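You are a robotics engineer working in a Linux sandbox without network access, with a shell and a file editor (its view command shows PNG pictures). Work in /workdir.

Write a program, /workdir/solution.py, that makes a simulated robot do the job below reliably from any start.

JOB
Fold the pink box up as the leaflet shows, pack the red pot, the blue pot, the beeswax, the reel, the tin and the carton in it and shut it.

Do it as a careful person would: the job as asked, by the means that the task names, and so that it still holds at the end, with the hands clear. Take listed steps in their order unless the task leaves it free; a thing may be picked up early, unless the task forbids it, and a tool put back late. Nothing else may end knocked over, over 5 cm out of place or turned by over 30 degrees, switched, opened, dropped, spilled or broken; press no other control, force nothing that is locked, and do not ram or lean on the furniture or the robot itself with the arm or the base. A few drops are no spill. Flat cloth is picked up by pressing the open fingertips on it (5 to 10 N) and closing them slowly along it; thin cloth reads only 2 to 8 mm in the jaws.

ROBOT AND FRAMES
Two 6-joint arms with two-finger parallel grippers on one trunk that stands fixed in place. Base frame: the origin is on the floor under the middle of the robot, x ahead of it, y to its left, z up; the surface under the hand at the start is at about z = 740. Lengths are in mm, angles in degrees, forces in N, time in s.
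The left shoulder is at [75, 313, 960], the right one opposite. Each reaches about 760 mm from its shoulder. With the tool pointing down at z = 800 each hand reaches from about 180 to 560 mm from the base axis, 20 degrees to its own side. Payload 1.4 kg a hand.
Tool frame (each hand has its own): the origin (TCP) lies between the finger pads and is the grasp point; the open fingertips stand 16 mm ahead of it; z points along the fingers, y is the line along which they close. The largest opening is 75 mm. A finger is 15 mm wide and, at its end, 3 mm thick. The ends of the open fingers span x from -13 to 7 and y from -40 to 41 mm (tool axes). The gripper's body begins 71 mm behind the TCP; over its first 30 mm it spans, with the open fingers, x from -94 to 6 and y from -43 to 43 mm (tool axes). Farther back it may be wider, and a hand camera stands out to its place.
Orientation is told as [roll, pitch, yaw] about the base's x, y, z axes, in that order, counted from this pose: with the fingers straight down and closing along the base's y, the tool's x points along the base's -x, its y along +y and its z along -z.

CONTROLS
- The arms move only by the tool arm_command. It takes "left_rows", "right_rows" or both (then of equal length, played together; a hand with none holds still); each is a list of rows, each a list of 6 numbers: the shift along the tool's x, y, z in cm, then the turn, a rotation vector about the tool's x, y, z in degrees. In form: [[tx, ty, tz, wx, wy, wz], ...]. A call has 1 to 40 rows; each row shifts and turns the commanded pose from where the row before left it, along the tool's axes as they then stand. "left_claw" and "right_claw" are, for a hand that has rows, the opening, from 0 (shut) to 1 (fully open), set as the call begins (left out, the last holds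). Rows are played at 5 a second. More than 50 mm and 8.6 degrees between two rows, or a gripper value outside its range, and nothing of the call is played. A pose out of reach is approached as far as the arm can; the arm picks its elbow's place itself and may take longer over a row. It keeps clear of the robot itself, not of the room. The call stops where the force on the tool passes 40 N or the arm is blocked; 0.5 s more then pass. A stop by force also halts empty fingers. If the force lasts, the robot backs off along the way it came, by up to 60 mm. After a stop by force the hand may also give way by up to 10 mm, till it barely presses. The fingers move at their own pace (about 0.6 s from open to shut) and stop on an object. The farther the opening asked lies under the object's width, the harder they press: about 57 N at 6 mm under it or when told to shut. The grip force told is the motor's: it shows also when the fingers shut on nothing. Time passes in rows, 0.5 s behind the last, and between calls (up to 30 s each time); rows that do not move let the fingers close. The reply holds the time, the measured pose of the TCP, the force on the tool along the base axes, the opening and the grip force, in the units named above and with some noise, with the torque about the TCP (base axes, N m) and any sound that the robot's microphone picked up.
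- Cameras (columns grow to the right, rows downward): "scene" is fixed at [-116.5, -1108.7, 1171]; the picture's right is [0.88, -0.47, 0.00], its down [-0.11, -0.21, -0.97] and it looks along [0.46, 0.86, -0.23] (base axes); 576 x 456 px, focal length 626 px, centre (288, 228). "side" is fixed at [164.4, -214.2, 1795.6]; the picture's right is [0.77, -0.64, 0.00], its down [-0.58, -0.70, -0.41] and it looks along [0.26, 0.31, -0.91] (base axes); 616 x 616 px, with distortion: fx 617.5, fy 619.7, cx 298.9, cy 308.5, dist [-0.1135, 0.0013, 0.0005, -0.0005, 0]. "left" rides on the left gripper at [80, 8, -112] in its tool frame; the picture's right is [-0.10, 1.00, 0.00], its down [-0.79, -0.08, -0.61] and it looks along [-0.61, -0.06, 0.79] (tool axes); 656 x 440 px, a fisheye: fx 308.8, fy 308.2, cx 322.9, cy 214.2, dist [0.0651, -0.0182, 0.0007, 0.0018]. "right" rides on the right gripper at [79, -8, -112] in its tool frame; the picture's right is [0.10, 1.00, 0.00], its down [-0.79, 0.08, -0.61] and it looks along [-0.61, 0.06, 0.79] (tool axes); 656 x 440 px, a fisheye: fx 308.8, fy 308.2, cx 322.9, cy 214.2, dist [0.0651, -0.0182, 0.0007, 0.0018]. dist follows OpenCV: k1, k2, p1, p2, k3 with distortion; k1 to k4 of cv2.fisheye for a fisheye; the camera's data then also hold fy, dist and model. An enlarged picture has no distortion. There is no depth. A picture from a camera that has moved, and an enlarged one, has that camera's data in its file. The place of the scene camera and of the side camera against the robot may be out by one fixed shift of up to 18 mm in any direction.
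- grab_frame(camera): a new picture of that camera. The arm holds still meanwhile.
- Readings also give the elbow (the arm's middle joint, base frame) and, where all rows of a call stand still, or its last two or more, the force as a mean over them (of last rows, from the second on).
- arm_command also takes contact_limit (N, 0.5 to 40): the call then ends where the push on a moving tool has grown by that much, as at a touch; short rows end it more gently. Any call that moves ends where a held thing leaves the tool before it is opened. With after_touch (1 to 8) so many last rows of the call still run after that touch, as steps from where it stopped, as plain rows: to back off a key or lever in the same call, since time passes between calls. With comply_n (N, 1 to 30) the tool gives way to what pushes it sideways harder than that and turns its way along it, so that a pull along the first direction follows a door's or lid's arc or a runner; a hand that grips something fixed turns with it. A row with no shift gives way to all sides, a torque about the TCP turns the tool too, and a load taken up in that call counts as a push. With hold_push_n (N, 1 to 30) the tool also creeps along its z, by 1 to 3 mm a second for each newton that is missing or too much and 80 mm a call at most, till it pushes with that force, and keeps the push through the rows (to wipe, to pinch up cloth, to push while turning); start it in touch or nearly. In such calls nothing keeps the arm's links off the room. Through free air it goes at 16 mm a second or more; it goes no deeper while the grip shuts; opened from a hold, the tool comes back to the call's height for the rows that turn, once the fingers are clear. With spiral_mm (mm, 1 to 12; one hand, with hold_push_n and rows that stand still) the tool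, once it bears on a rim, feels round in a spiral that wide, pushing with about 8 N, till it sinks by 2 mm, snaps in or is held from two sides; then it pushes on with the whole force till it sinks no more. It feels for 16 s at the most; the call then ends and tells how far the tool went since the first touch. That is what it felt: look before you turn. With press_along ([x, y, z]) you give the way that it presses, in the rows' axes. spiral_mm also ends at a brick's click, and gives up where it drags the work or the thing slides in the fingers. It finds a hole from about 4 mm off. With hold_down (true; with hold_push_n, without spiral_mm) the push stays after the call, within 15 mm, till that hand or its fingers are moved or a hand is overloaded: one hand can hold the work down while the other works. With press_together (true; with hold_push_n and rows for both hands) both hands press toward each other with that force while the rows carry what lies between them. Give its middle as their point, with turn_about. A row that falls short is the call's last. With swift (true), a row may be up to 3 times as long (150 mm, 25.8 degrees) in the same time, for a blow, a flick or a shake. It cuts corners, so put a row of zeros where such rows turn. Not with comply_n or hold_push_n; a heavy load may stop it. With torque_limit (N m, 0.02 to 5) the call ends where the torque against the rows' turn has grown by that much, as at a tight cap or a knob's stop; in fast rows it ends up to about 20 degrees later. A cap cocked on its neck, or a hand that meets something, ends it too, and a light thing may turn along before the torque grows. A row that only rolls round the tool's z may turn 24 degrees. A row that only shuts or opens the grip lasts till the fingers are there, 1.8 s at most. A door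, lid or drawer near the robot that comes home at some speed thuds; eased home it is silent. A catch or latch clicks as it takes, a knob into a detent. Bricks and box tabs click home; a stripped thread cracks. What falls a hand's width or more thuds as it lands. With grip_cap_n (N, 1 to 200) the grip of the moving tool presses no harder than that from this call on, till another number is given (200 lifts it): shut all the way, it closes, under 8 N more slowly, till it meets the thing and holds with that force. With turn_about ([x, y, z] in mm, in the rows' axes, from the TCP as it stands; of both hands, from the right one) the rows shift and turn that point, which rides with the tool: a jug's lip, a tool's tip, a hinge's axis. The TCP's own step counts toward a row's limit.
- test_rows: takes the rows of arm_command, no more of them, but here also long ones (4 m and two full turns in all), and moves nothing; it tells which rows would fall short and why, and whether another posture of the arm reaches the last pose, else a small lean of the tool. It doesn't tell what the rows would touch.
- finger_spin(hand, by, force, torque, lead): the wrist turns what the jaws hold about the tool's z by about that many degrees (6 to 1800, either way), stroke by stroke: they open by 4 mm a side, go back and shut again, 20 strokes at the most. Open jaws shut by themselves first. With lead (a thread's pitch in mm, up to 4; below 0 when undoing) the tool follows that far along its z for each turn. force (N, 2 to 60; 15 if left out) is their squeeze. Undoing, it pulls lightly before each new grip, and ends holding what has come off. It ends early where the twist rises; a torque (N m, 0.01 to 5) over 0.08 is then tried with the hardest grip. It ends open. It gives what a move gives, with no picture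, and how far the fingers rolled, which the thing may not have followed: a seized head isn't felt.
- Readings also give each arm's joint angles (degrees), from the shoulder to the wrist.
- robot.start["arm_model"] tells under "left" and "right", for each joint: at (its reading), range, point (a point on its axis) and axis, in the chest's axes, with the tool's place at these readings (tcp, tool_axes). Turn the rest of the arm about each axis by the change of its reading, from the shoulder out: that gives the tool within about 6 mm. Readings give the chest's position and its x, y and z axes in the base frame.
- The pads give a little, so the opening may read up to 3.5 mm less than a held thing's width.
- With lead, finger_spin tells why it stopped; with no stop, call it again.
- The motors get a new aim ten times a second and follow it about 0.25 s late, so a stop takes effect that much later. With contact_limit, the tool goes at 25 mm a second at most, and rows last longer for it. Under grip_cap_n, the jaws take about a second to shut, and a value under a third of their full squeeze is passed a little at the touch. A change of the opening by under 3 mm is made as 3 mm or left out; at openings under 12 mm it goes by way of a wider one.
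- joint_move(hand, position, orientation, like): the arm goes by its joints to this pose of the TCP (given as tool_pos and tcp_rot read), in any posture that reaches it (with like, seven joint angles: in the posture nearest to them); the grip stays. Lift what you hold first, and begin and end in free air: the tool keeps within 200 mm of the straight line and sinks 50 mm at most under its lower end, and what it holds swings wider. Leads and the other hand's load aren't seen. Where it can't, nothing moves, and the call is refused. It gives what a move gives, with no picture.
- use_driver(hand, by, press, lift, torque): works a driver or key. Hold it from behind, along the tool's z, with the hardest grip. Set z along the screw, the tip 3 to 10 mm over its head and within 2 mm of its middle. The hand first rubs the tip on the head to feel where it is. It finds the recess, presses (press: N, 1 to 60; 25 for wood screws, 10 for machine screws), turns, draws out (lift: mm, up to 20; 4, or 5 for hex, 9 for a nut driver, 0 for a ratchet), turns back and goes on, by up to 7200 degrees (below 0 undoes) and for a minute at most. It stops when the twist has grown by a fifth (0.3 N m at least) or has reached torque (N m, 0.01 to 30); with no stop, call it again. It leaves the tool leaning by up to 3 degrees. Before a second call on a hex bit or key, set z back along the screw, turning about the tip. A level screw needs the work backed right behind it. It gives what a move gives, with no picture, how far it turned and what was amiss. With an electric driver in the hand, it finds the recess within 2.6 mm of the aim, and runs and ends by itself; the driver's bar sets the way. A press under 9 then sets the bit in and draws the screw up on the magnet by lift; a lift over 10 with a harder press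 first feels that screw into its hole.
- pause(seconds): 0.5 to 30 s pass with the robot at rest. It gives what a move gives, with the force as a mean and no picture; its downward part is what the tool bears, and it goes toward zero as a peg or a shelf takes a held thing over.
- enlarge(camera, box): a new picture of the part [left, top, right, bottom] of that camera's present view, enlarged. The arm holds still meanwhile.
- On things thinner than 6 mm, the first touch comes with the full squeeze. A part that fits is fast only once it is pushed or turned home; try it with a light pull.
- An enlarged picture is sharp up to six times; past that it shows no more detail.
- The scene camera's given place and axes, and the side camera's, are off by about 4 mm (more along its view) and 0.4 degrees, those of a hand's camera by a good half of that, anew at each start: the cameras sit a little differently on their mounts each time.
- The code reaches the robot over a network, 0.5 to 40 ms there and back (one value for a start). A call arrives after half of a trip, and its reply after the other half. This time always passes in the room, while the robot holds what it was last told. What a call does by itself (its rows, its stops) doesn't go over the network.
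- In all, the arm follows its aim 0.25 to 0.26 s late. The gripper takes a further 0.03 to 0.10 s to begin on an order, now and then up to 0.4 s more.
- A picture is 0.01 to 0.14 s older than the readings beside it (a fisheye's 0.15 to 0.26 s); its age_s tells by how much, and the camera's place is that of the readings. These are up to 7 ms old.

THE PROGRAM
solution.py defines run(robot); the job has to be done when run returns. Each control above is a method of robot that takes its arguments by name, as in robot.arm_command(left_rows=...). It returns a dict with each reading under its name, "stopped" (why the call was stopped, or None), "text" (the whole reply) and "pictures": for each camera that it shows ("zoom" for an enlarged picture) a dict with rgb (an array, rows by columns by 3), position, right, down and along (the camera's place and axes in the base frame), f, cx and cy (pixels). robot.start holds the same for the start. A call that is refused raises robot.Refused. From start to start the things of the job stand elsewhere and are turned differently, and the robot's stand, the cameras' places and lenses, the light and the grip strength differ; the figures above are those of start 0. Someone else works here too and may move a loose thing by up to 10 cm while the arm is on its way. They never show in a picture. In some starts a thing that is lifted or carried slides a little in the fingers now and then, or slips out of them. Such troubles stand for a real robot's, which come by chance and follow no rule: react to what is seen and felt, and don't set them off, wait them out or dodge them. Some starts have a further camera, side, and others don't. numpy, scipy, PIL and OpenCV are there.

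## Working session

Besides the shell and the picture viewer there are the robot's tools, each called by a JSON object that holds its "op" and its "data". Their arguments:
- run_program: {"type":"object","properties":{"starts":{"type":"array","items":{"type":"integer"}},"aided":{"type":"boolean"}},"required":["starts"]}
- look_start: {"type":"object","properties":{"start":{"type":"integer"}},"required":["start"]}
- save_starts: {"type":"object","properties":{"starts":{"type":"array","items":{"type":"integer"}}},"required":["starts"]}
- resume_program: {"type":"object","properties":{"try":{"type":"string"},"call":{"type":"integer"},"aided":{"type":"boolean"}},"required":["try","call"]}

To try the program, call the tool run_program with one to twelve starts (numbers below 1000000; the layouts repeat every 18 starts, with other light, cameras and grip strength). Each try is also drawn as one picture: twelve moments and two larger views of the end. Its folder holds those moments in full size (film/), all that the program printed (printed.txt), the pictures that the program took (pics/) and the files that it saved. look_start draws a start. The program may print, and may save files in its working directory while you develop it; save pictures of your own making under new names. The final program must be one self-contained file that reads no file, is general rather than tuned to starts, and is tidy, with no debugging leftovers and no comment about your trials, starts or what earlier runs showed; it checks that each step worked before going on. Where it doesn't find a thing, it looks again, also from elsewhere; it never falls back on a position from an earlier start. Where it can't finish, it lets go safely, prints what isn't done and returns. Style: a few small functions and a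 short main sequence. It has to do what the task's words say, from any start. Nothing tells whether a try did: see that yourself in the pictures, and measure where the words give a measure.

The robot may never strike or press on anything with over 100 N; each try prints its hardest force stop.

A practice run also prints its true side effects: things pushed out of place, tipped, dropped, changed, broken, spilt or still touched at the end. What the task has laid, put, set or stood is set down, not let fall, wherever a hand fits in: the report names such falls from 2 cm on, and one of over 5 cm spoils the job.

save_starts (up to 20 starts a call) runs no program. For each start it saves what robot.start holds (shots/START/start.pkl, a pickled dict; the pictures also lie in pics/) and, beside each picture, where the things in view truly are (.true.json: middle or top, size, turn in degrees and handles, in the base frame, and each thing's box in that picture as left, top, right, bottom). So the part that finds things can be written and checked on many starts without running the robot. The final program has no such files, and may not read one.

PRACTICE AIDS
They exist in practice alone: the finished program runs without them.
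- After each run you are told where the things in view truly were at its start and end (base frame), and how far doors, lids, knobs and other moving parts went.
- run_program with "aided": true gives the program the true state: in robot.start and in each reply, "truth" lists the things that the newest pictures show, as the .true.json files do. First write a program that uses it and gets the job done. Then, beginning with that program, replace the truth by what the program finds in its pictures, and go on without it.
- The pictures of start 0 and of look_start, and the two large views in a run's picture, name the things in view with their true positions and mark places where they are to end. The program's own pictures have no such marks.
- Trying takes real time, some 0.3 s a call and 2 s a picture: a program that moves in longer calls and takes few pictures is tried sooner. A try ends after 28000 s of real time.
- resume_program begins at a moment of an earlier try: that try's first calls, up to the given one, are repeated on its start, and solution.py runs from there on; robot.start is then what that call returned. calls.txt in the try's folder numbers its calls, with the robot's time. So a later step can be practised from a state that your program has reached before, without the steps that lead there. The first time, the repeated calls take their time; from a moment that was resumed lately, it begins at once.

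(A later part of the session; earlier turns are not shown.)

```bash
cd /workdir; cat dev/h_pack.py dev/z_main.py dev/d_dev.py dev/d2_look.py
```

```text
LEANS = (25, 32, 39, 46)
CARRY = 56.0
PLATE = np.array([(190.0, y, z) for y in range(-420, 421, 20) for z in (845, 865, 885)])
OUTLINE = np.array([(*(a + t * (np.array(b) - a)), CARD / 2, i) for i, (_, _, _, outline, _) in enumerate(PANELS.values())
                    for a, b in zip(np.array(outline), outline[1:] + outline[:1]) for t in np.linspace(0, 1, 2 + int(np.linalg.norm(b - a) / 8))])


def outline(bot, box=None):
    return apply(bot.box if box is None else box, place(stack(bot.angles), OUTLINE[:, :3], OUTLINE[:, 3].astype(int)))


def distance(P, Q):
    return np.linalg.norm(np.atleast_2d(P)[:, None, :2] - Q[:, :2], axis=2).min(1)


def in_box(bot, spots):
    return apply(inv(bot.box), np.c_[np.atleast_2d(spots), np.zeros(len(np.atleast_2d(spots)))])[:, :2].T


def obstacles(bot, good):
    points = [PLATE, outline(bot)]
    for g in bot.goods:
        if g is not good:
            rim = np.array([heading(a)[:2] for a in range(0, 360, 20)])
            rim *= g.half if g.round else 1 / np.abs(rim / g.half).max(1)[:, None]
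            points += [np.c_[g.spot + rim @ rotv([0, 0, g.yaw])[:2, :2].T, np.full(len(rim), TABLE + z)] for z in (10, g.height)]
    points = np.vstack(points)
    return points[points[:, 2] > TABLE + 8]


def clearance(points, T, opening):
    """How far the points stay from the hand's fingers, body and camera."""
    x, y, z = apply(inv(T), points).T
    d = np.minimum(TIP - z, 100)
    hand = np.max([-d, x - 6.5, 0.76 * (-x - 5.5 - 0.85 * d), np.abs(y) - opening / 2 - np.maximum(3 + 0.13 * d, 0.4 * d - 4), -z - 200], 0)
    return min(hand.min(), np.sqrt((x - 86)**2 + (y / 1.3)**2 + (z + 120)**2).min() - 21)


class Clasp:
    """A way to hold a thing: by which hand, where its camera points and how far the hand leans that way."""

    def __init__(self, good, h, toward, lean):
        self.h, self.toward, self.lean = h, toward, lean
        self.width = 2 * good.half[int(abs(cos(toward - good.yaw)) > 0.7)]

    def at(self, spot, lift=0.0, back=0.0, toward=None):
        side = heading(self.toward if toward is None else toward)
        up = turned(UP, side, self.lean)
        tip = np.array([*spot, TABLE + lift + 10]) + up * (back - (7.5 - 5.5 * sin(self.lean)) / cos(self.lean))
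        return tool_at(tip, np.cross(UP, side), up, side)

    def fits(self, bot, points, spot, toward, room):
        poses = [self.at(spot, lift, back, toward) for lift, back in ((0, 0), (CARRY, 0), (0, 45), (CARRY, 35))]
        return (np.linalg.norm(spot - bot.arms[self.h].points[0][:2]) < 535 + 200 * sin(self.lean)
                and all(clearance(points, T, self.width + room) > 3 for T in poses) and all(reaches(bot, self.h, T, 3.5) for T in poses))


def homeward(bot, h, spot):
    return bearing(bot.arms[h].points[0][:2] - spot)


def clasps(bot, good, hands=HANDS, leans=LEANS):
    points = obstacles(bot, good)
    for lean in leans:
        for h in sorted(hands, key=lambda h: h != bot.front):
            home = homeward(bot, h, good.spot)
            for toward in sorted(home + np.arange(-75, 76, 15) if good.round else good.yaw + np.arange(0, 360, 90), key=lambda t: -cos(t - home)):
                clasp = Clasp(good, h, toward, lean)
                if clasp.fits(bot, points, good.spot, toward, 20):
                    yield clasp


def into_box(bot, good):
    """The clasp, spot and heading that take the thing straight to its place in the box, or None."""
    u, v = in_box(bot, good.spot)[:, 0]
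    if v < 35 or max(abs(u), abs(v)) < 75:
        for clasp in clasps(bot, good, [bot.front], LEANS[:1]):
            if clasp.width == 2 * good.half[0]:
                return clasp, apply(bot.box, [*good.place, 0])[:2], bearing(-bot.box[:, 1])


def onto_table(bot, good, barred, hands=HANDS):
    """The clasp, free spot and heading that bring the thing nearest to the front of the box."""
    points, (u, v) = obstacles(bot, good), in_box(bot, bot.spots)
    free = (bot.room > 36) & ~barred & (distance(bot.spots, np.array([g.spot for g in bot.goods if g is not good])) > 72)
    free &= (distance(bot.spots, points) > 44) & ((np.abs(u) > 80) | (np.abs(v - 120) > 210))
    order = [i for i in np.argsort(np.linalg.norm(bot.spots - apply(bot.home, [0, -135, 0])[:2], axis=1)) if free[i]]
    for clasp in clasps(bot, good, hands):
        for spot in bot.spots[order]:
            home = homeward(bot, clasp.h, spot)
            ways = home + np.array([0, 30, -30, 60, -60])
            if not good.round:
                ways = sorted(ways, key=lambda t: abs(cos(homeward(bot, bot.front, spot) - good.yaw - t + clasp.toward)))
            for toward in ways:
                if clasp.fits(bot, points, spot, toward, 12):
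                    return clasp, spot, toward


def survey(bot, wanted):
    """Look over the table, from one place after another, till the wanted things are found."""
    for stance in SURVEYS:
        stand(bot, stance, left_claw=1, right_claw=1)
        views = [(bot.picture(h), arm.eye()) for h, arm in bot.arms.items()]
        keep(bot, 'survey', 'left', views[0][0]), keep(bot, 'survey', 'right', views[1][0])
        wanted = [g for g in sorted(wanted, key=lambda g: g.name == 'tin') if not spot_good(bot, g, views, (520, 0), 420, 2.5)]
        if bot.spots is None:
            maps = [bare_table(bot, *view) for view in views]
            bot.spots, bot.room = maps[0][0], np.maximum(maps[0][1], maps[1][1])
        if not wanted:
            return
    raise Failed(f'the {wanted[0].name} is not to be seen')


def sight_good(bot, good, clasp):
    """Look at the thing from over it; True if it lies where it was thought to."""
    h, arm, spot, yaw = clasp.h, bot.arms[clasp.h], good.spot, good.yaw
    park(bot, other(h))
    for lift, back in ((90, 35), (55, 35), (40, 110)):
        T = clasp.at(spot, lift, back)
        if reaches(bot, h, T, 3.5):
            reach(bot, h, T, 75, hold=1)
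            views = [(bot.picture(h), arm.eye())]
            keep(bot, 'item', h, views[0][0], name=good.name)
            if spot_good(bot, good, views, spot, 130, 1.5):
                return np.linalg.norm(good.spot - spot) < 12 and (good.round or abs(sin(good.yaw - yaw)) < 0.2)
    survey(bot, [good])
    return False


def carry(bot, good, clasp, goal, toward, floor):
    """Take the thing up and set it down at goal; True if it stayed in the fingers."""
    h, arm = clasp.h, bot.arms[clasp.h]
    at, to = lambda *z: clasp.at(good.spot, *z), lambda z, back=0: clasp.at(goal, z, back, toward)
    holding = lambda: abs(arm.opening + 1 - clasp.width) < 6
    move(bot, h, at(10, 45), clasp.width + 20, step=25)
    if move(bot, h, [at(0, 25), at(0, 0)], step=12, hold=1) and gap(arm.now, at(0, 0))[0] < 8:
        move(bot, h, at(0, 0), 0, hold=5, grip_cap_n=25)
    report(bot, f'took {good.name} {h} {clasp.toward:.0f} {clasp.lean}', bot.box, [h])
    via = [clasp.at(apply(bot.box, [0, -10, 0])[:2], CARRY, 0, toward)] * bool(floor)
    for way, step in (([at(CARRY, 0)], 20), (via + [to(CARRY)], 25), ([to(floor + 10), to(floor)], 12)):
        if holding() and not move(bot, h, way, step=step, hold=1) and holding():
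            move(bot, h, way[-1], step=step)
        if holding():
            good.spot = (arm.now @ inv(clasp.at((0, 0))))[:2, 3]
    done = holding()
    report(bot, f'down {done}', bot.box, [h])
    move(bot, h, arm.goal, max(arm.opening, clasp.width) + 11, hold=2, grip_cap_n=200)
    here = (arm.goal @ inv(clasp.at((0, 0), 0, 0, toward)))[:2, 3]
    move(bot, h, [clasp.at(here, CARRY, back, toward) for back in (0, 35)] if done else pose([0, 0, max(0, TABLE + 80 - arm.goal[2, 3])]) @ arm.goal, step=20)
    good.yaw += toward - clasp.toward
    return done


def draw_in(bot, good):
    """Slide a thing that can't be taken where it lies toward the nearer arm, under a fingertip."""
    h = min(HANDS, key=lambda h: np.linalg.norm(good.spot - bot.arms[h].points[0][:2]))
    clasp, home = Clasp(good, h, homeward(bot, h, good.spot), LEANS[-1]), heading(homeward(bot, h, good.spot))
    lean = np.interp(np.linalg.norm(good.spot - bot.arms[h].points[0][:2]), (560, 700), (20, 57))
    up, side = turned(UP, home, lean), np.cross(home, UP) * bot.arms[h].side
    at = lambda s, z, f=0: (tool_at(np.array([*good.spot, TABLE + good.height + 1 + z]) + s * home, np.cross(up, side), up, side), f * (0.3 * home * (s > 5) - UP))
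    if sight_good(bot, good, clasp):
        move(bot, h, at(30, 45), 0, step=20)
        move(bot, h, [at(3, 12), at(3, 0), at(3, 0, 7), at(10, 0, 7), at(60, 0, 7), at(60, 0), at(70, 45)], step=10)
        report(bot, 'drawn', bot.box, [h])
        good.spot = good.spot + 50 * home[:2]
        sight_good(bot, good, clasp)


def shift(bot, good, plan, floor=0.0):
    """Carry out a plan, unless a close look shows that the thing lies elsewhere."""
    if plan is None:
        return draw_in(bot, good)
    clasp, goal, toward = plan
    yaw = good.yaw
    if sight_good(bot, good, clasp):
        clasp.toward += 0 if good.round else (good.yaw - yaw + 90) % 180 - 90
        if clasp.fits(bot, obstacles(bot, good), good.spot, clasp.toward, 14) and not carry(bot, good, clasp, goal, toward, floor):
            sight_good(bot, good, clasp)


def in_the_way(bot, spots, reach):
    """Whether things at these spots would meet the blank as it is slid home, or the hands as they fold it there."""
    u, v = apply(inv(bot.home), np.c_[spots, np.zeros(len(spots))]).T[:2]
    hit = np.any([(np.abs(u) < w + reach) & (v > a - reach) & (v < b + reach) for w, a, b in ((150, -150, 150), (135, 0, 290), (100, -300, 385))], 0)
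    gaps = [distance(spots, outline(bot, blend(bot.box, bot.home, t))) for t in np.linspace(0, 1, 13)]
    return hit | (np.min(gaps, 0) < np.minimum(reach + 15, gaps[0] - 3))


def clear_table(bot):
    barred = in_the_way(bot, bot.spots, 30) | (distance(bot.spots, outline(bot)) < 45)
    for _ in range(16):
        stray = [g for g in bot.goods if in_the_way(bot, g.spot[None], g.half[0])[0]]
        if not stray:
            return
        plans = ((g, onto_table(bot, g, barred)) for g in stray)
        shift(bot, *next((p for p in plans if p[1]), (stray[0], None)))
    raise Failed('the table is not clear for folding')


def gather(bot):
    """Lay the things where the hand at the box's front gets at them once the lid stands."""
    u, v = in_box(bot, bot.spots)
    bot.room[(u * near(bot)[0] < 70) & (np.abs(u) < 125) & (np.abs(v + 15) < 165)] = 99
    for _ in range(20):
        far = [g for g in bot.goods if not into_box(bot, g)]
        if not far:
            return
        plans = ((g, onto_table(bot, g, v > 30)) for g in far)
        shift(bot, *next((p for p in plans if p[1]), (far[0], None)))
    raise Failed('the things are not within reach of the box')


def packed(bot, good):
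    return np.linalg.norm(in_box(bot, good.spot)[:, 0] - good.place) < 7 and (good.round or abs(sin(good.yaw - bearing(bot.box[:, 0]))) < 0.25)


def pack(bot, good):
    for _ in range(8):
        plan = into_box(bot, good)
        if plan:
            shift(bot, good, plan, CARD)
        else:
            shift(bot, good, onto_table(bot, good, in_box(bot, bot.spots)[1] > 20, [bot.front]))
        if packed(bot, good):
            sight_good(bot, good, Clasp(good, bot.front, bearing(-bot.box[:, 1]), LEANS[0]))
            if packed(bot, good):
                return
    raise Failed(f'the {good.name} is not in the box')


def find_box(bot, shots=()):
    """Calibrate both arms on the flat blank and note where it lies."""
    for stances in (SIGHTS, SURVEYS[:2] + SIGHTS, SIGHTS):
        shots = list(shots)
        for stance in stances:
            shift = 0 if bot.box is None else np.clip(0.6 * apply(bot.box, [0, 70, 0])[1] - 15, -130, 130)
            stand(bot, stance, shift, left_claw=0, right_claw=0)
            shots += sight(bot)
        if min(sum(shot[0] == h for shot in shots) for h in HANDS) > 2:
            worst = calibrate(bot, bot.shots[:1] + [shots])
            print('calibrated', len(shots), round(worst, 1), bot.box[:2, 3], round(bearing(bot.box[:, 0]), 1), truth(bot.last)[0])
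            if worst < 5:
                if truth(bot.last)[0]: bot.delta = bot.box @ inv(true_box(bot.last))
                return bot.shots.append(shots)
        shots = []
    raise Failed('the box is not to be seen')


def find_all(bot):
    find_box(bot, sight(bot, bot.robot.start['pictures']))
    survey(bot, bot.goods)
    way = np.sign(bot.box[0, 0])
    bot.back, bot.front = HANDS[::int(way)]
    bot.home = flat_pose(385, -40 * way, 90 - 90 * way)


def lay_out(bot):
    """Make room, and slide the blank to where both hands can work on it."""
    for _ in range(5):
        clear_table(bot)
        far, askew = gap(bot.box, bot.home)
        if far < 14 and askew < 4:
            return
        drag(bot, bot.home)
        find_box(bot)
    raise Failed('the box does not slide into reach')


STEPS = [('found', find_all), ('cleared', clear_table), ('laid', lay_out), ('sides', fold_sides), ('fears', lambda bot: fold_ears(bot, bot.front, 'fear')), ('bears', lambda bot: fold_ears(bot, bot.back, 'bear')),
         ('tray', fold_front), ('edges', fold_lid_edges), ('gathered', gather), ('open', raise_back),
         ('packed', lambda bot: [pack(bot, g) for g in bot.goods]), ('done', shut_lid)]


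def run(robot):
    names = [n for n, _ in STEPS]
    if FROM:
        bot = resume(robot, *FROM)
    else:
        bot = Bot(Counted(robot))
        bot.goods, bot.shots, bot.spots, bot.angles = goods(), [], None, dict.fromkeys([*NAMES, 'roll'], 0.0)
    try:
        for name, step in STEPS[names.index({'raised': 'bears', 'wings': 'tray'}.get(FROM[1], FROM[1])) + 1 if FROM else 0:names.index(UPTO) + 1]:
            step(bot)
            checkpoint(bot, name)
    except (Failed, robot.Refused) as e:
        print('FAILED', e)


import pickle, sys
np.set_printoptions(suppress=True, precision=2, linewidth=170)
LOG = open('log.txt', 'w', buffering=1)
SHORT = {'left side': 'side-', 'right side': 'side+', 'left front ear': 'fear-', 'right front ear': 'fear+', 'left back ear': 'bear-', 'right back ear': 'bear+',
         'left lid wing': 'wing-', 'right lid wing': 'wing+', 'front wall': 'front', 'wall top': 'top', 'inner wall': 'inner', 'back wall': 'back', 'lid': 'lid', 'lid flap': 'flap'}


def print(*a):
    LOG.write(' '.join(str(x) for x in a) + '\n')


def truth(r):
    t = {x['name']: x for x in r.get('truth', [])}
    b = t.get('pink box')
    return (b and (*b['centre'], b['yaw'], b['tilt'])), {SHORT[k[9:]]: v['now'] for k, v in t.items() if k[9:] in SHORT}


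def true_box(r):
    b = truth(r)[0]
    return flat_pose(b[0], b[1], b[3])


def tip_pose(p, yaw, lean=(0, 0), at=(0, 0, TIP)):
    """lean: where the fingers point, as degrees toward +x and +y."""
    R = rotv([lean[1], -lean[0], 0]) @ rpy(0, 0, yaw)
    return pose(np.asarray(p, float) - R @ at, R)


def rnd(x):
    return '(' + ','.join(f'{v:.0f}' for v in x) + ')'


def report(bot, tag, B, hands=HANDS):
    s = f'{tag}'
    for h in hands:
        a = bot.arms[h]
        n, g = apply(inv(B) @ a.now, [0, 0, TIP]), apply(inv(B) @ a.goal, [0, 0, TIP])
        s += f' {h[0]} {rnd(n)} d{rnd(n - g)} e{rnd(B[:3, :3].T @ vec(a.now[:3, :3] @ a.goal[:3, :3].T) * 10)} F{rnd(-B[:3, :3].T @ a.force)} o{a.opening:.0f}'
    b, ang = truth(bot.reply)
    old, bot.told = getattr(bot, 'told', {}), {**getattr(bot, 'told', {}), **ang}
    print(s, '|', b and [round(b[i]) for i in (0, 1, 2, 3)], ' '.join(f'{k}={v:.1f}' for k, v in sorted(ang.items()) if abs(v - old.get(k, 0)) > 1.5 or k in getattr(bot, 'watch', ())), *heard(bot))


def heard(bot):
    return [l for l in bot.reply["text"].splitlines() if "hear" in l or "click" in l]


def full(bot):
    a = truth(snap(bot, bot.box, 'scene', 45, (-65, -60, 35)))[1]
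    a.update(truth(snap(bot, bot.box, 'side', 45, (65, -60, 35)))[1])
    print('      ', ' '.join(f'{k}={v:.1f}' for k, v in sorted(a.items()) if abs(v) > .5))


def snap(bot, B, cam='side', w=170, at=(0, 0, 20)):
    p = bot.robot.start['pictures'].get(cam) or bot.cams[cam]
    c = apply(inv(cam_pose(p)) @ B, at)
    q, r = project(p, c), w / c[2] * p['f']
    H, W = p['rgb'].shape[:2]
    return bot.robot.enlarge(camera=cam, box=[int(max(0, q[0] - r)), int(max(0, q[1] - r)), int(min(W, q[0] + r)), int(min(H, q[1] + r))])


def keep(bot, tag, h, pic, **more):
    arm = bot.arms[h]
    keep.n = getattr(keep, 'n', 0) + 1
    pickle.dump(dict(tag=tag, h=h, pic=pic, q=arm.q, C=arm.now @ arm.mount, opening=arm.opening, box=bot.box, angles=dict(getattr(bot, 'angles', {})),
                     truth=bot.last.get('truth') if hasattr(bot, 'last') else None, **more), open(f'k{keep.n:03d}_{tag}.pkl', 'wb'))


class Counted:
    def __init__(self, robot, n=0, start=None):
        self.seen = {}
        self.r, self.n, self.start, self.Refused = robot, n, start or robot.start, robot.Refused

    def __getattr__(self, k):
        def call(**kw):
            self.n += 1
            r = getattr(self.r, k)(**kw)
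            self.seen.update(truth(r)[1])
            return r
        return call


def checkpoint(bot, name):
    state = {k: v for k, v in bot.__dict__.items() if k not in ('robot', 'arms', 'fit', 'goods', 'last')}
    pickle.dump((bot.robot.n, bot.robot.start, {h: a.__dict__ for h, a in bot.arms.items()}, state, [g.__dict__ for g in bot.goods]), open(f'ck_{name}.pkl', 'wb'))
    print('CHECKPOINT', name, bot.robot.n, f"t={bot.reply['time_s']:.0f}")


def resume(robot, run, name):
    import glob
    n, start, arms, state, things = pickle.load(open(glob.glob(f'/workdir/runs/{run}*/ck_{name}.pkl')[0], 'rb'))
    bot = Bot(Counted(robot, n, start))
    bot.__dict__.update(state)
    bot.goods = goods()
    for g, t in zip(bot.goods, things):
        g.spot, g.yaw = t['spot'], t['yaw']
    for h in HANDS:
        bot.arms[h].__dict__.update(arms[h])
    return bot


def true_spot(bot, good):
    for t in bot.last.get('truth', []):
        if t['name'] == good.name and hasattr(bot, 'delta'):
            return apply(bot.delta, t['centre']).round(1), t['yaw'], t.get('tilt')


def told(bot, names, wrong):
    b, a = truth(bot.last)[0], dict(bot.robot.seen)
    if 'top' in a and 'inner' in a:
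        a['roll'] = a['top'] + a['inner']
    print('   look', keep.n, f"t={bot.reply['time_s']:.0f} wrong={wrong:.3f}", rnd([*bot.box[:2, 3], bearing(bot.box[:, 0])]), b and rnd(b), ' '.join(f'{n}={bot.angles[n]:.1f}/{a.get(n, np.nan):.0f}' for n in names))
```

```bash
cd /workdir; cat dev/f_sk.py dev/g_lid.py
```

```text
def named(kind, s):
    return kind + '+-'[int(s < 0)]


def other(h):
    return HANDS[h == 'left']


def own(bot, h):
    """The box's axis that points to this hand's side."""
    return V if h == bot.back else -V


def near(bot):
    return -U * np.sign(bot.box[0, 0])


def finger(bot, tip, line, up, camera, half=0.0, force=(0, 0, 0)):
    """A waypoint in the box's frame: the fingertip `half` along the closing line lies at tip and exerts force."""
    R = bot.box[:3, :3]
    F = R @ np.asarray(force, float)
    return bot.box @ tool_at(tip - line * half, line, up, camera), np.r_[F, np.cross(R @ line * half, F)]


def claw(h, opening):
    return {} if opening is None else {h + '_claw': float(np.clip(opening / 75, 0, 1))}


def move(bot, h, way, opening=None, **options):
    return bot.go(**{h: way}, **claw(h, opening), **options)


def reach(bot, h, way, opening=None, **options):
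    bot.swing(**{h: way[0] if isinstance(way, tuple) else way}, **claw(h, opening), grip_cap_n=200, **options)
    bot.anchor(h)


def reaches(bot, h, T, margin=6):
    return bot.arms[h].posture(T, margin) is not None


def track(bot, h, way, most=5):
    """Follow waypoints against a resistance that is only roughly known, making up for the arm's lag as it shows."""
    arm, more = bot.arms[h], np.zeros(6)
    for T, push in way:
        move(bot, h, (T, push + more), step=8)
        report(bot, f'  track {rnd(bot.box[:3, :3].T @ (push + more)[:3])}', bot.box, [h])
        more[:3] += 0.7 * (arm.load - (push + more)[:3])
        more *= min(1, most / (np.linalg.norm(more) + 1e-6))


def hold(bot, h, v, lean=30, press=20, u=0):
    """Pin the box to the table with the shut fingertips."""
    def at(z, f=0):
        return finger(bot, np.array([u, v, z]), V, turned(UP, own(bot, h), lean), near(bot), 0, -f * UP)
    reach(bot, h, at(100), 0)
    move(bot, h, [at(15), at(9), at(5), at(2), at(3, press)], step=20, hold=1)
    bot.held = h, at(3, press)[1]
    report(bot, 'hold', bot.box, [h])


def let_go(bot, h):
    bot.held = None
    move(bot, h, [pose([0, 0, z]) @ bot.arms[h].now for z in (3, 100)], step=25)
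    park(bot, h)


def park(bot, h):
    T = pose([270, 400 * bot.arms[h].side, 930], DOWN)
    if gap(bot.arms[h].goal, T)[0] > 10:
        reach(bot, h, T)


def look(bot, h, v, groups, side=None):
    """Look at the box from over the place v along it, and note its pose and the angles of the creases named."""
    lean, side = (18, own(bot, h)) if side is None else (8, side)
    names = [n for group in groups for n in group.split()]
    for height in (95, 170):
        reach(bot, h, finger(bot, np.array([0, v, height]), np.cross(UP, side), turned(UP, side, lean), side), 75, hold=2)
        view, eye = View(bot.picture(h)), bot.arms[h].eye()
        keep(bot, 'look', h, view.pic, names=names, groups=groups)
        C, angles, wrong = rough_fit(view, inv(bot.box) @ eye, bot.angles, [group.split() for group in groups])
        if wrong < 0.08:
            C, bot.angles = fine_fit(view, C, angles, names)
            B = eye @ inv(C)
            bot.box = flat_pose(*B[:2, 3], bearing(B[:, 0]))
            told(bot, names, wrong)
            return
    raise Failed('the box does not look as it should')


def drag(bot, goal, press=9):
    """Slide the blank over the table under two fingertips, pulling the harder the more they lag."""
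    start, ways = bot.box, {}
    for h, v in ((bot.front, -20), (bot.back, 225)):
        spot = np.array([0, v, CARD]) + near(bot) * np.clip(apply(blend(start, goal, 0.4), [0, v, 0])[0] - 345, -40, 40)
        home = max(((bot.arms[h].points[0] - apply(B, spot)) * [1, 1, 0] for B in (start, goal)), key=np.linalg.norm)
        up, side = turned(UP, unit(home), np.clip(np.linalg.norm(home) / 4 - 105, 0, 35)), heading(115 * bot.arms[h].side)
        ways[h] = [tool_at(apply(blend(start, goal, t), spot), np.cross(up, side), up, side) for t in np.linspace(0, 1, 4 + int(gap(start, goal)[0] / 30))]
    bot.swing(**{h: pose(60 * UP) @ way[0] for h, way in ways.items()}, left_claw=0, right_claw=0)
    bot.go(**{h: [pose(10 * UP) @ way[0], way[0], (way[0], -press * UP)] for h, way in ways.items()}, step=12)
    pull = {h: np.zeros(3) for h in HANDS}
    for i in [*range(1, len(ways[h]))] + [-1] * 6:
        bot.go(**{h: (way[i], pull[h] - press * UP) for h, way in ways.items()}, step=12)
        report(bot, f'drag {rnd(pull["left"]*10)} {rnd(pull["right"]*10)}', goal)
        lag = {h: (apply(way[i], TIP * UP) - apply(bot.arms[h].now, TIP * UP)) * [1, 1, 0] for h, way in ways.items()}
        if i < 0 and max(map(np.linalg.norm, lag.values())) < 5:
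            break
        pull = {h: pull[h] + 0.13 * lag[h] for h in HANDS}
        pull = {h: f * min(1, press / np.linalg.norm(f)) for h, f in pull.items()}
    bot.go(**{h: [(way[-1], -press * UP), way[-1], pose(80 * UP) @ way[-1]] for h, way in ways.items()})
    bot.box = goal


class Crease:
    """A crease of a panel that lies on the table, in the box's frame."""

    def __init__(self, name, h, point, out, width, camera, roll, tilt=0):
        self.name, self.h, self.out, self.width, self.camera, self.roll, self.tilt = name, h, out, width, camera, roll, tilt
        self.point = np.array([*point, 0.0])


def pry(bot, c, press=20):
    """One finger stands inside the crease, the other presses the panel's edge and lifts it."""
    arm, angle = bot.arms[c.h], bot.angles[c.name]
    inside = 7 + angle / 4
    span = inside + c.width * cos(angle)

    def at(w, roll, f=press, lift=0, share=0):
        line, tilt = turned(c.out, UP, roll), c.tilt * max(0, roll - 20) / 28
        foot = c.point - inside * c.out + (CARD + lift + 4 * sin(tilt)) * UP
        return finger(bot, foot + share * w * line, line, turned(turned(UP, -c.out, roll), c.camera, tilt), c.camera, (share - 0.5) * w, -f * UP)

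    wide = min(75, span + 10)
    reach(bot, c.h, at(wide, 8, 0, 70), wide)
    move(bot, c.h, [at(wide, -3.5, 0, z) for z in (45, 12, 7, 3, 0, -3)] + [at(wide, -3.5, 8, -1, 0.4)], step=15)
    report(bot, 'landed', bot.box, [c.h])
    move(bot, c.h, at(span - 2, -3.5, 8, -1, 0.4), span - 2, hold=1)
    report(bot, 'closed', bot.box, [c.h])
    move(bot, c.h, at(span - 2, -3.5, press, 0, 0.25))
    move(bot, c.h, at(span - 3, -3.5, press, 0, 0.25), 0, hold=3, grip_cap_n=14)
    report(bot, 'pry', bot.box, [c.h])
    for roll in np.arange(1, 4) * c.roll / 3:
        move(bot, c.h, at(arm.opening - 1, roll), turn=2.5)
        report(bot, f'rolled {roll:.0f}', bot.box, [c.h])
        if arm.opening < c.width / 2:
            break
    move(bot, c.h, at(arm.opening, roll / 3, 10), turn=5)
    move(bot, c.h, at(0.5 * (arm.opening + wide), roll / 3, 8), wide, grip_cap_n=200)
    move(bot, c.h, [at(wide, roll / 6, 3), at(wide, 0, 0, 10), at(wide, 2, 0, 45), at(wide, 8, 0, 70)])


def sweep(bot, c, peak, press):
    """Bring a panel that stands off the table up and over with one finger, and press its crease."""
    angle, r = bot.angles[c.name], c.width - 9

    def at(x, z, f=(0, 0)):
        return finger(bot, c.point + x * c.out + z * UP, c.out, turned(UP, c.camera, 10), c.camera, 37.5, f[0] * c.out + f[1] * UP)

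    def on(t, f):
        if t < 90:
            return at(c.width * cos(t) + 1.5 * sin(t), max(3, c.width * sin(t) - 9), (-f, 0))
        return at(r * cos(t) + 1.5 * sin(t), 1.5 + r * sin(t) - 1.5 * cos(t), (-f * sin(t), f * cos(t)))

    x = c.width * cos(angle) + 13
    reach(bot, c.h, at(x, 75), 75)
    move(bot, c.h, [at(x, max(3, c.width * sin(angle) - 12)), on(angle, 0)], step=15)
    report(bot, 'at', bot.box, [c.h])
    track(bot, c.h, [on(t, min(1.5 + t / 38, (t - angle) / 8)) for t in (35, 55, 75, 95, 112, 126, 138) if angle + 5 < t <= peak])
    if not press:
        return move(bot, c.h, [on(70, 0), on(40, 0), at(45, 80)], step=15)
    move(bot, c.h, (on(peak, 0)[0], at(0, 0, (-0.15 * press, -press))[1]), hold=1)
    report(bot, f'f={press}', bot.box, [c.h])
    move(bot, c.h, [on(peak - 10, 3), on(125, 1), on(105, 0), at(6, c.width), at(12, 80)], step=15)


def crease(bot, c, check, goal, peak, press):
    """Pry a panel up and fold it over till it rests at goal or beyond."""
    for _ in range(8):
        if bot.angles[c.name] >= goal:
            return
        if bot.angles[c.name] < 12:
            pry(bot, c)
        else:
            sweep(bot, c, peak, press)
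            peak, press = min(peak + 4, 165), min(press + 4, 24) * (press > 0)
        check()
    raise Failed(f'the {c.name} does not stay folded')


def fold_sides(bot):
    h = bot.front
    check = lambda: look(bot, h, -90, ['side+', 'side-', 'fear+', 'fear-'])
    hold(bot, bot.back, 62, u=15 * near(bot)[0])
    check()
    for s in -near(bot)[0] * np.array([1, -1]):
        c = Crease(named('side', s), h, (76.5 * s, -45), s * U, 48, -V, 42, 22 * (s == near(bot)[0]))
        crease(bot, c, check, 87, 152, 22)
    let_go(bot, bot.back)


def on_panel(bot, name, spot, up, camera, angle, lift=0):
    """The tool's pose with the fingers on both faces of a panel, given on the flat blank."""
    T = panel_poses({**bot.angles, name: angle})[name]
    R = T[:3, :3]
    return bot.box @ tool_at(apply(T, [*spot, CARD / 2]) + lift * R @ up, R[:, 2], R @ up, R @ camera)


def turn_ear(bot, h, kind, s):
    """Take an ear by its faces and turn it in as far as the wrist goes."""
    name, d = named(kind, s), own(bot, h)
    angle, ways = bot.angles[name], []
    for camera in (d, -d):
        at = lambda t, lift=0, camera=camera: on_panel(bot, name, (s * 107, d[1] * 120), s * U, camera, t, lift)
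        span = [t for t in np.linspace(angle, 145, 25) if reaches(bot, h, at(t)) and reaches(bot, h, at(t, 45))]
        if span and span[0] < angle + 32:
            ways.append((span[np.argmax(np.diff(span + [999]) > 12)], span[0], at))
    if not ways:
        raise Failed(f'the {name} is out of reach')
    peak, first, at = max(ways, key=lambda way: way[0])
    rest = 0.6 * (peak - 20)
    askew = lambda lift: pose(at(angle, lift)[:3, 3], at(first)[:3, :3])
    reach(bot, h, askew(45), 30 + (first - angle) / 4)
    move(bot, h, [askew(0), at(first)], step=15)
    move(bot, h, at(first), 0, hold=3)
    report(bot, f'pinched {name} {angle:.0f} {first:.0f} {peak:.0f}', bot.box, [h])
    move(bot, h, [at(t) for a, b in ((first, peak), (peak, rest)) for t in [*np.linspace(a, b, int(abs(b - a) / 6) + 2), b]])
    move(bot, h, at(rest), 24, hold=1)
    move(bot, h, at(rest, 45), step=15)


def set_ear(bot, h, kind, s):
    """Lead an ear on with one finger, then squeeze it against its side wall so that it stays square."""
    d, wide = own(bot, h), 56
    def at(angle, z=31, f=0):
        along, out = turned(d, -s * U, angle), turned(s * U, d, angle)
        tip = 76.5 * s * U + 78.6 * d + 41 * along + np.interp(angle, (90, 135), (7, 3)) * out + z * UP
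        return finger(bot, tip, s * U, turned(UP, d, 25), d, -wide / 2, -f * out)
    angle = bot.angles[named(kind, s)]
    reach(bot, h, at(angle - 22, 85), wide)
    move(bot, h, [at(angle - 22), at(angle)] + [at(t, f=1.2) for t in range(90, 136, 15)], step=12, hold=1)
    report(bot, 'led', bot.box, [h])
    move(bot, h, at(135), 0, hold=5)
    report(bot, 'squeezed', bot.box, [h])
    move(bot, h, at(135), wide, hold=2)
    move(bot, h, [at(t) for t in (120, 105, 90, 75)] + [at(75, 85)], step=15)


def fold_ears(bot, h, kind):
    d, ears = own(bot, h)[1], [kind + '+', kind + '-']
    park(bot, h)
    hold(bot, other(h), -d * 112)
    for _ in range(6):
        look(bot, h, d * 75, ['side+', 'side-', *ears])
        if min(bot.angles[n] for n in ears) >= 84:
            park(bot, h)
            return let_go(bot, other(h))
        for s, name in zip((1, -1), ears):
            if bot.angles[name] < 84:
                (turn_ear if bot.angles[name] < 55 else set_ear)(bot, h, kind, s)
    raise Failed('the ears do not stay turned in')


def raise_front(bot, h, camera):
    """Slide the lower finger under the front and stand the front wall up."""
    def at(x, z, f=(0, 0), lean=50):
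        return finger(bot, np.array([0, -81.5 - x, z]), turned(V, UP, lean), turned(UP, -V, lean), camera, -37.5, [0, f[0], f[1]])
    reach(bot, h, at(116, 60, lean=45), 75)
    move(bot, h, [at(114, 6), at(112, 1, (0, -5)), at(101, 1, (2, -5)), at(90, 1, (2, -4))], step=10, hold=1)
    report(bot, 'edge', bot.box, [h])
    for w in (at(84, 25, (1, 1)), at(60, 35, (1, 1)), at(32, 37, (1.5, 1.5), 45), at(10, 40, (3, 1), 45)):
        move(bot, h, w, step=8)
        report(bot, 'front', bot.box, [h])
    move(bot, h, [at(35, 45, lean=45), at(125, 60, lean=45)], step=12)
    report(bot, 'front rest', bot.box, [h])


def roll_front(bot, h, camera):
    """With one finger behind the front wall, press the inner wall down and squeeze its tabs into the slots."""
    def at(a, b, f=(0, 0)):
        A, B = (np.array([0, -81.5 + p[0], p[1]]) for p in (a, b))
        line = unit(A - B)
        return finger(bot, (A + B) / 2, line, np.cross(U, line), camera, 0, [0, *f]), np.linalg.norm(A - B)
    def on(front, total, r=35):
        T = panel_poses({'front': front, 'roll': total})['inner']
        return apply(T, [0, -135.5 - r, 0])[1:] + [81.5, 0]
    front, total = bot.angles['front'], bot.angles['roll']
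    pair = lambda a, f=(0, 0): at(a, a - [39, 39], f)
    first = on(front, total)
    reach(bot, h, pair(first + [-45, 20])[0], 55)
    move(bot, h, [pair(first - [30, 0])[0], pair(first)[0]], step=15)
    report(bot, 'touch', bot.box, [h])
    for a, f in ((on(65, total + 8), (0.5, 0)), (on(83, total + 18), (1.5, -0.5)), (on(83, 45), (1, -2)), (on(80, 70), (0, -4))):
        move(bot, h, pair(a, f)[0], step=8)
        report(bot, 'up', bot.box, [h])
    for a, t, f in ((82, 90, (-1, -5)), (82, 105, (-1.5, -5)), (84, 120, (-1.5, -5)), (86, 135, (-1.5, -5)), (88, 150, (-1.5, -5))):
        way, w = at(on(a, t, 37), (-1.5 - 20 * cos(a), 20), f)
        move(bot, h, way, w, turn=4, hold=1)
        report(bot, f'roll {t} w={w:.0f}', bot.box, [h])
    move(bot, h, at((20, 12), (-1.5, 12), (0, -2))[0], 21, hold=1)
    report(bot, 'low', bot.box, [h])
    lock_front(bot, h, camera)


def lock_front(bot, h, camera):
    """Squeeze the two walls together, and stroke the inner one down so that its tabs enter the slots."""
    at = lambda z, f=0, v=-78.5: finger(bot, np.array([0, v, z]), V, UP, camera, 0, -f * UP)
    move(bot, h, at(19), 0, hold=4)
    report(bot, 'squeeze', bot.box, [h])
    move(bot, h, at(19, 15), 0, hold=1, grip_cap_n=20)
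    report(bot, 'stroke', bot.box, [h])
    move(bot, h, at(12, 27), hold=2)
    report(bot, 'stroke', bot.box, [h])
    move(bot, h, at(12))
    move(bot, h, at(14, 0, -74), 30, hold=2, grip_cap_n=200)
    report(bot, 'open', bot.box, [h])
    move(bot, h, at(75, 0, -74), step=15)


def seat_front(bot, h):
    """Press on the top of the rolled wall till its tabs are home."""
    on = lambda z, f=0: finger(bot, np.array([0, -75, z]), U, UP, -V, 0, -f * UP)
    reach(bot, h, on(75), 60)
    move(bot, h, [on(58), on(53), on(48), on(48, 22)], hold=2, step=10)
    report(bot, 'seated', bot.box, [h])
    move(bot, h, [on(52), on(90)])


def fold_front(bot):
    h, clicks = bot.front, bot.clicks
    if not bot.held: hold(bot, bot.back, 20, 20)
    for _ in range(12):
        look(bot, h, -120, ['front roll'], near(bot))
        if bot.angles['roll'] > 168 and bot.clicks > clicks:
            park(bot, h)
            return let_go(bot, bot.back)
        if bot.angles['roll'] > 160:
            move(bot, h, [finger(bot, np.array([0, -74, z]), V, UP, near(bot)) for z in (75, 19)], 30, step=15)
            lock_front(bot, h, near(bot))
            seat_front(bot, h)
        elif bot.angles['front'] > 30:
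            checkpoint(bot, 'raised')
            roll_front(bot, h, near(bot))
            seat_front(bot, h)
        elif bot.angles['front'] + bot.angles['roll'] > 7:
            raise_front(bot, h, near(bot))
        else:
            pry(bot, Crease('roll', h, (0, -129.5), -V, 53.2, near(bot), 36), 18)
    raise Failed('the front wall is not locked')


def fold_lid_edges(bot):
    h = bot.back
    check = lambda: look(bot, h, 265, ['wing+', 'wing-'])
    hold(bot, bot.front, 142)
    check()
    for s in -near(bot)[0] * np.array([1, -1]):
        crease(bot, Crease(named('wing', s), h, (72.2 * s, 235), s * U, 40, V, 44, 12 * (s == near(bot)[0])), check, 88, 163, 12)
    checkpoint(bot, 'wings')
    crease(bot, Crease('flap', h, (0, 283), V, 39.6, near(bot), 38), lambda: look(bot, h, 300, ['flap'], near(bot)), 40, 95, 0)
    park(bot, h)
    let_go(bot, bot.front)


def grip_front(bot):
    h = bot.front
    at = lambda z, f=0: finger(bot, np.array([0, -78.5, z]), V, UP, near(bot), 0, -f * UP)
    reach(bot, h, at(100), 28)
    move(bot, h, [at(60), at(27)], step=15)
    move(bot, h, at(27), 0, hold=3)
    move(bot, h, at(27, 6))
    bot.held = h, at(27, 6)[1]
    report(bot, 'gripped', bot.box, [h])


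def free_front(bot):
    h = bot.front
    at = lambda z: finger(bot, np.array([0, -78.5, z]), V, UP, near(bot))
    bot.held = None
    move(bot, h, at(27), 28, hold=2)
    move(bot, h, [at(62), finger(bot, np.array([0, -140, 70]), V, turned(UP, -V, 20), near(bot))], step=20)


def steer(bot, h, way, tries=3, within=1.5, most=5, more=None):
    """Follow waypoints against loads that are only roughly known, making up for the lag that shows."""
    arm, more = bot.arms[h], np.zeros(6) if more is None else more
    for T, push in way:
        for i in range(tries):
            move(bot, h, (T, push + more), step=8)
            if gap(arm.now, T)[0] < within:
                break
            more = more + 0.7 * np.linalg.solve(arm.give(arm.aim), arm.aim - arm.q)
            more *= min(1, most / np.linalg.norm(more[:3]))
        report(bot, f'  steer {i} {rnd(bot.box[:3, :3].T @ (push + more)[:3] * 10)}', bot.box, [h])
    return more


def on_lid(back, lid, s, off=0.0):
    return apply(panel_poses({'back': back, 'lid': lid})['lid'], [0, 129.5 + s, -off])


def on_flap(back, lid, flap, r):
    return apply(panel_poses({'back': back, 'lid': lid, 'flap': flap})['flap'], [0, 283 + r, 0])


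def behind_lid(bot, tip, slope, f=0.0):
    """A waypoint for the shut fingers that push the lid up from below, the lid standing at slope."""
    side = turned(V, near(bot), np.clip(95 - slope, 0, 35))
    return finger(bot, tip, side, turned(UP, side, np.clip(150 - slope, 0, 62)), near(bot), 0, f * turned(UP, -V, slope))


def lid_path(bot):
    return [behind_lid(bot, on_lid(b, l, s), b + l, b / 45) for b, l, s in ((24, 14, 140), (36, 21, 130), (48, 27, 125), (60, 32, 115), (70, 36, 100))]


def raise_back(bot):
    """Slide the shut fingers under the flap and push the lid up, and the back wall with it."""
    h = bot.back
    for _ in range(3):
        grip_front(bot)
        reach(bot, h, behind_lid(bot, np.array([0, 335, 90]), 0), 0)
        move(bot, h, [behind_lid(bot, np.array([0, v, z]), 0) for v, z in ((330, 12), (297, 7))], step=15)
        move(bot, h, [behind_lid(bot, on_flap(b, l, bot.angles['flap'], 14), b + l, 0.5) for b, l in ((8, 4), (16, 9))] + lid_path(bot), step=10, hold=1)
        report(bot, 'upright', bot.box)
        move(bot, h, [T for T, _ in lid_path(bot)[3:0:-1]] + [behind_lid(bot, np.array([0, 300, 110]), 40)], step=15)
        park(bot, h)
        free_front(bot)
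        look(bot, bot.front, 20, ['back lid'])
        if bot.angles['back'] > 25:
            return
    raise Failed('the back wall does not stand')


def tuck_lid(bot):
    h, guide = bot.back, bot.front

    def top(lid, off=0.0, press=0.0, at=6, stop=0.0):
        line = turned(UP, -V, lid)
        return finger(bot, on_lid(90, lid, at, off), line, np.cross(line, U), near(bot), at - 37, -press * UP - stop * V)
    def ahead(v, z, f=0.0):
        return finger(bot, np.array([0, v, z]), V, turned(UP, -V, 25), near(bot), 0, f * V)
    def tuck(lid, flap, f):
        tip = on_flap(89, lid, flap, 39.6)
        return ahead(tip[1] - 2, tip[2] - 9, f)
    grip_front(bot)
    reach(bot, h, behind_lid(bot, np.array([0, 300, 110]), 40), 0)
    move(bot, h, lid_path(bot)[1:], step=12)
    report(bot, 'upright', bot.box)
    free_front(bot)
    move(bot, guide, [finger(bot, np.array([0, -83 - x, 30]), V, turned(UP, -V, 45), near(bot)) for x in (40, 1)], 0, step=15)
    move(bot, h, finger(bot, on_lid(90, 45, 70), V, turned(UP, V, 30), near(bot), 0, 2.2 * turned(UP, -V, 135)), step=10)
    report(bot, 'over', bot.box, [h])
    move(bot, h, top(66, 10, 1.5, 68), 60, step=10)
    steer(bot, h, [top(66, 6, 1.5, 68)])
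    move(bot, h, [top(66, 0, 3, 30), top(66, 0, 10, 12, 1.5)], hold=1)
    report(bot, 'poised', bot.box, [h])
    checkpoint(bot, 'poised')
    move(bot, guide, [finger(bot, np.array([0, -125, 35]), V, turned(UP, -V, 45), near(bot)), ahead(-115, 85)], step=15)
    more = steer(bot, guide, [tuck(66, 42, 0)] + [tuck(*w) for w in ((66, 58, 2.5), (66, 70, 4), (67, 80, 4.5), (68, 88, 4.5), (70, 93, 4.5), (72, 96, 4.5))])
    for lid in (75, 79):
        move(bot, h, top(lid, 0, 10, 35, 1.5), hold=1)
        report(bot, f'pitched {lid}', bot.box)
    move(bot, guide, [ahead(-76, 57), ahead(-120, 70)], step=10)
    report(bot, 'left', bot.box)
    for lid, f, at in ((84, 10, 35), (90, 10, 45), (90, 12, 52)):
        move(bot, h, top(lid, 0, f, at), hold=1)
        report(bot, f'push {lid}', bot.box, [h])
    checkpoint(bot, 'shut')
    move(bot, h, [pose([0, 0, 4]) @ bot.arms[h].now, pose([0, 30, 60]) @ bot.arms[h].now], step=10)
    report(bot, 'off', bot.box, [h])
    park(bot, h)


def shut_lid(bot):
    for _ in range(4):
        tuck_lid(bot)
        bot.take(bot.robot.pause(seconds=3))
        look(bot, bot.front, -30, ['back lid'])
        if bot.angles['back'] + bot.angles['lid'] > 175:
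            return park(bot, bot.front)
    raise Failed('the lid does not stay shut')
```

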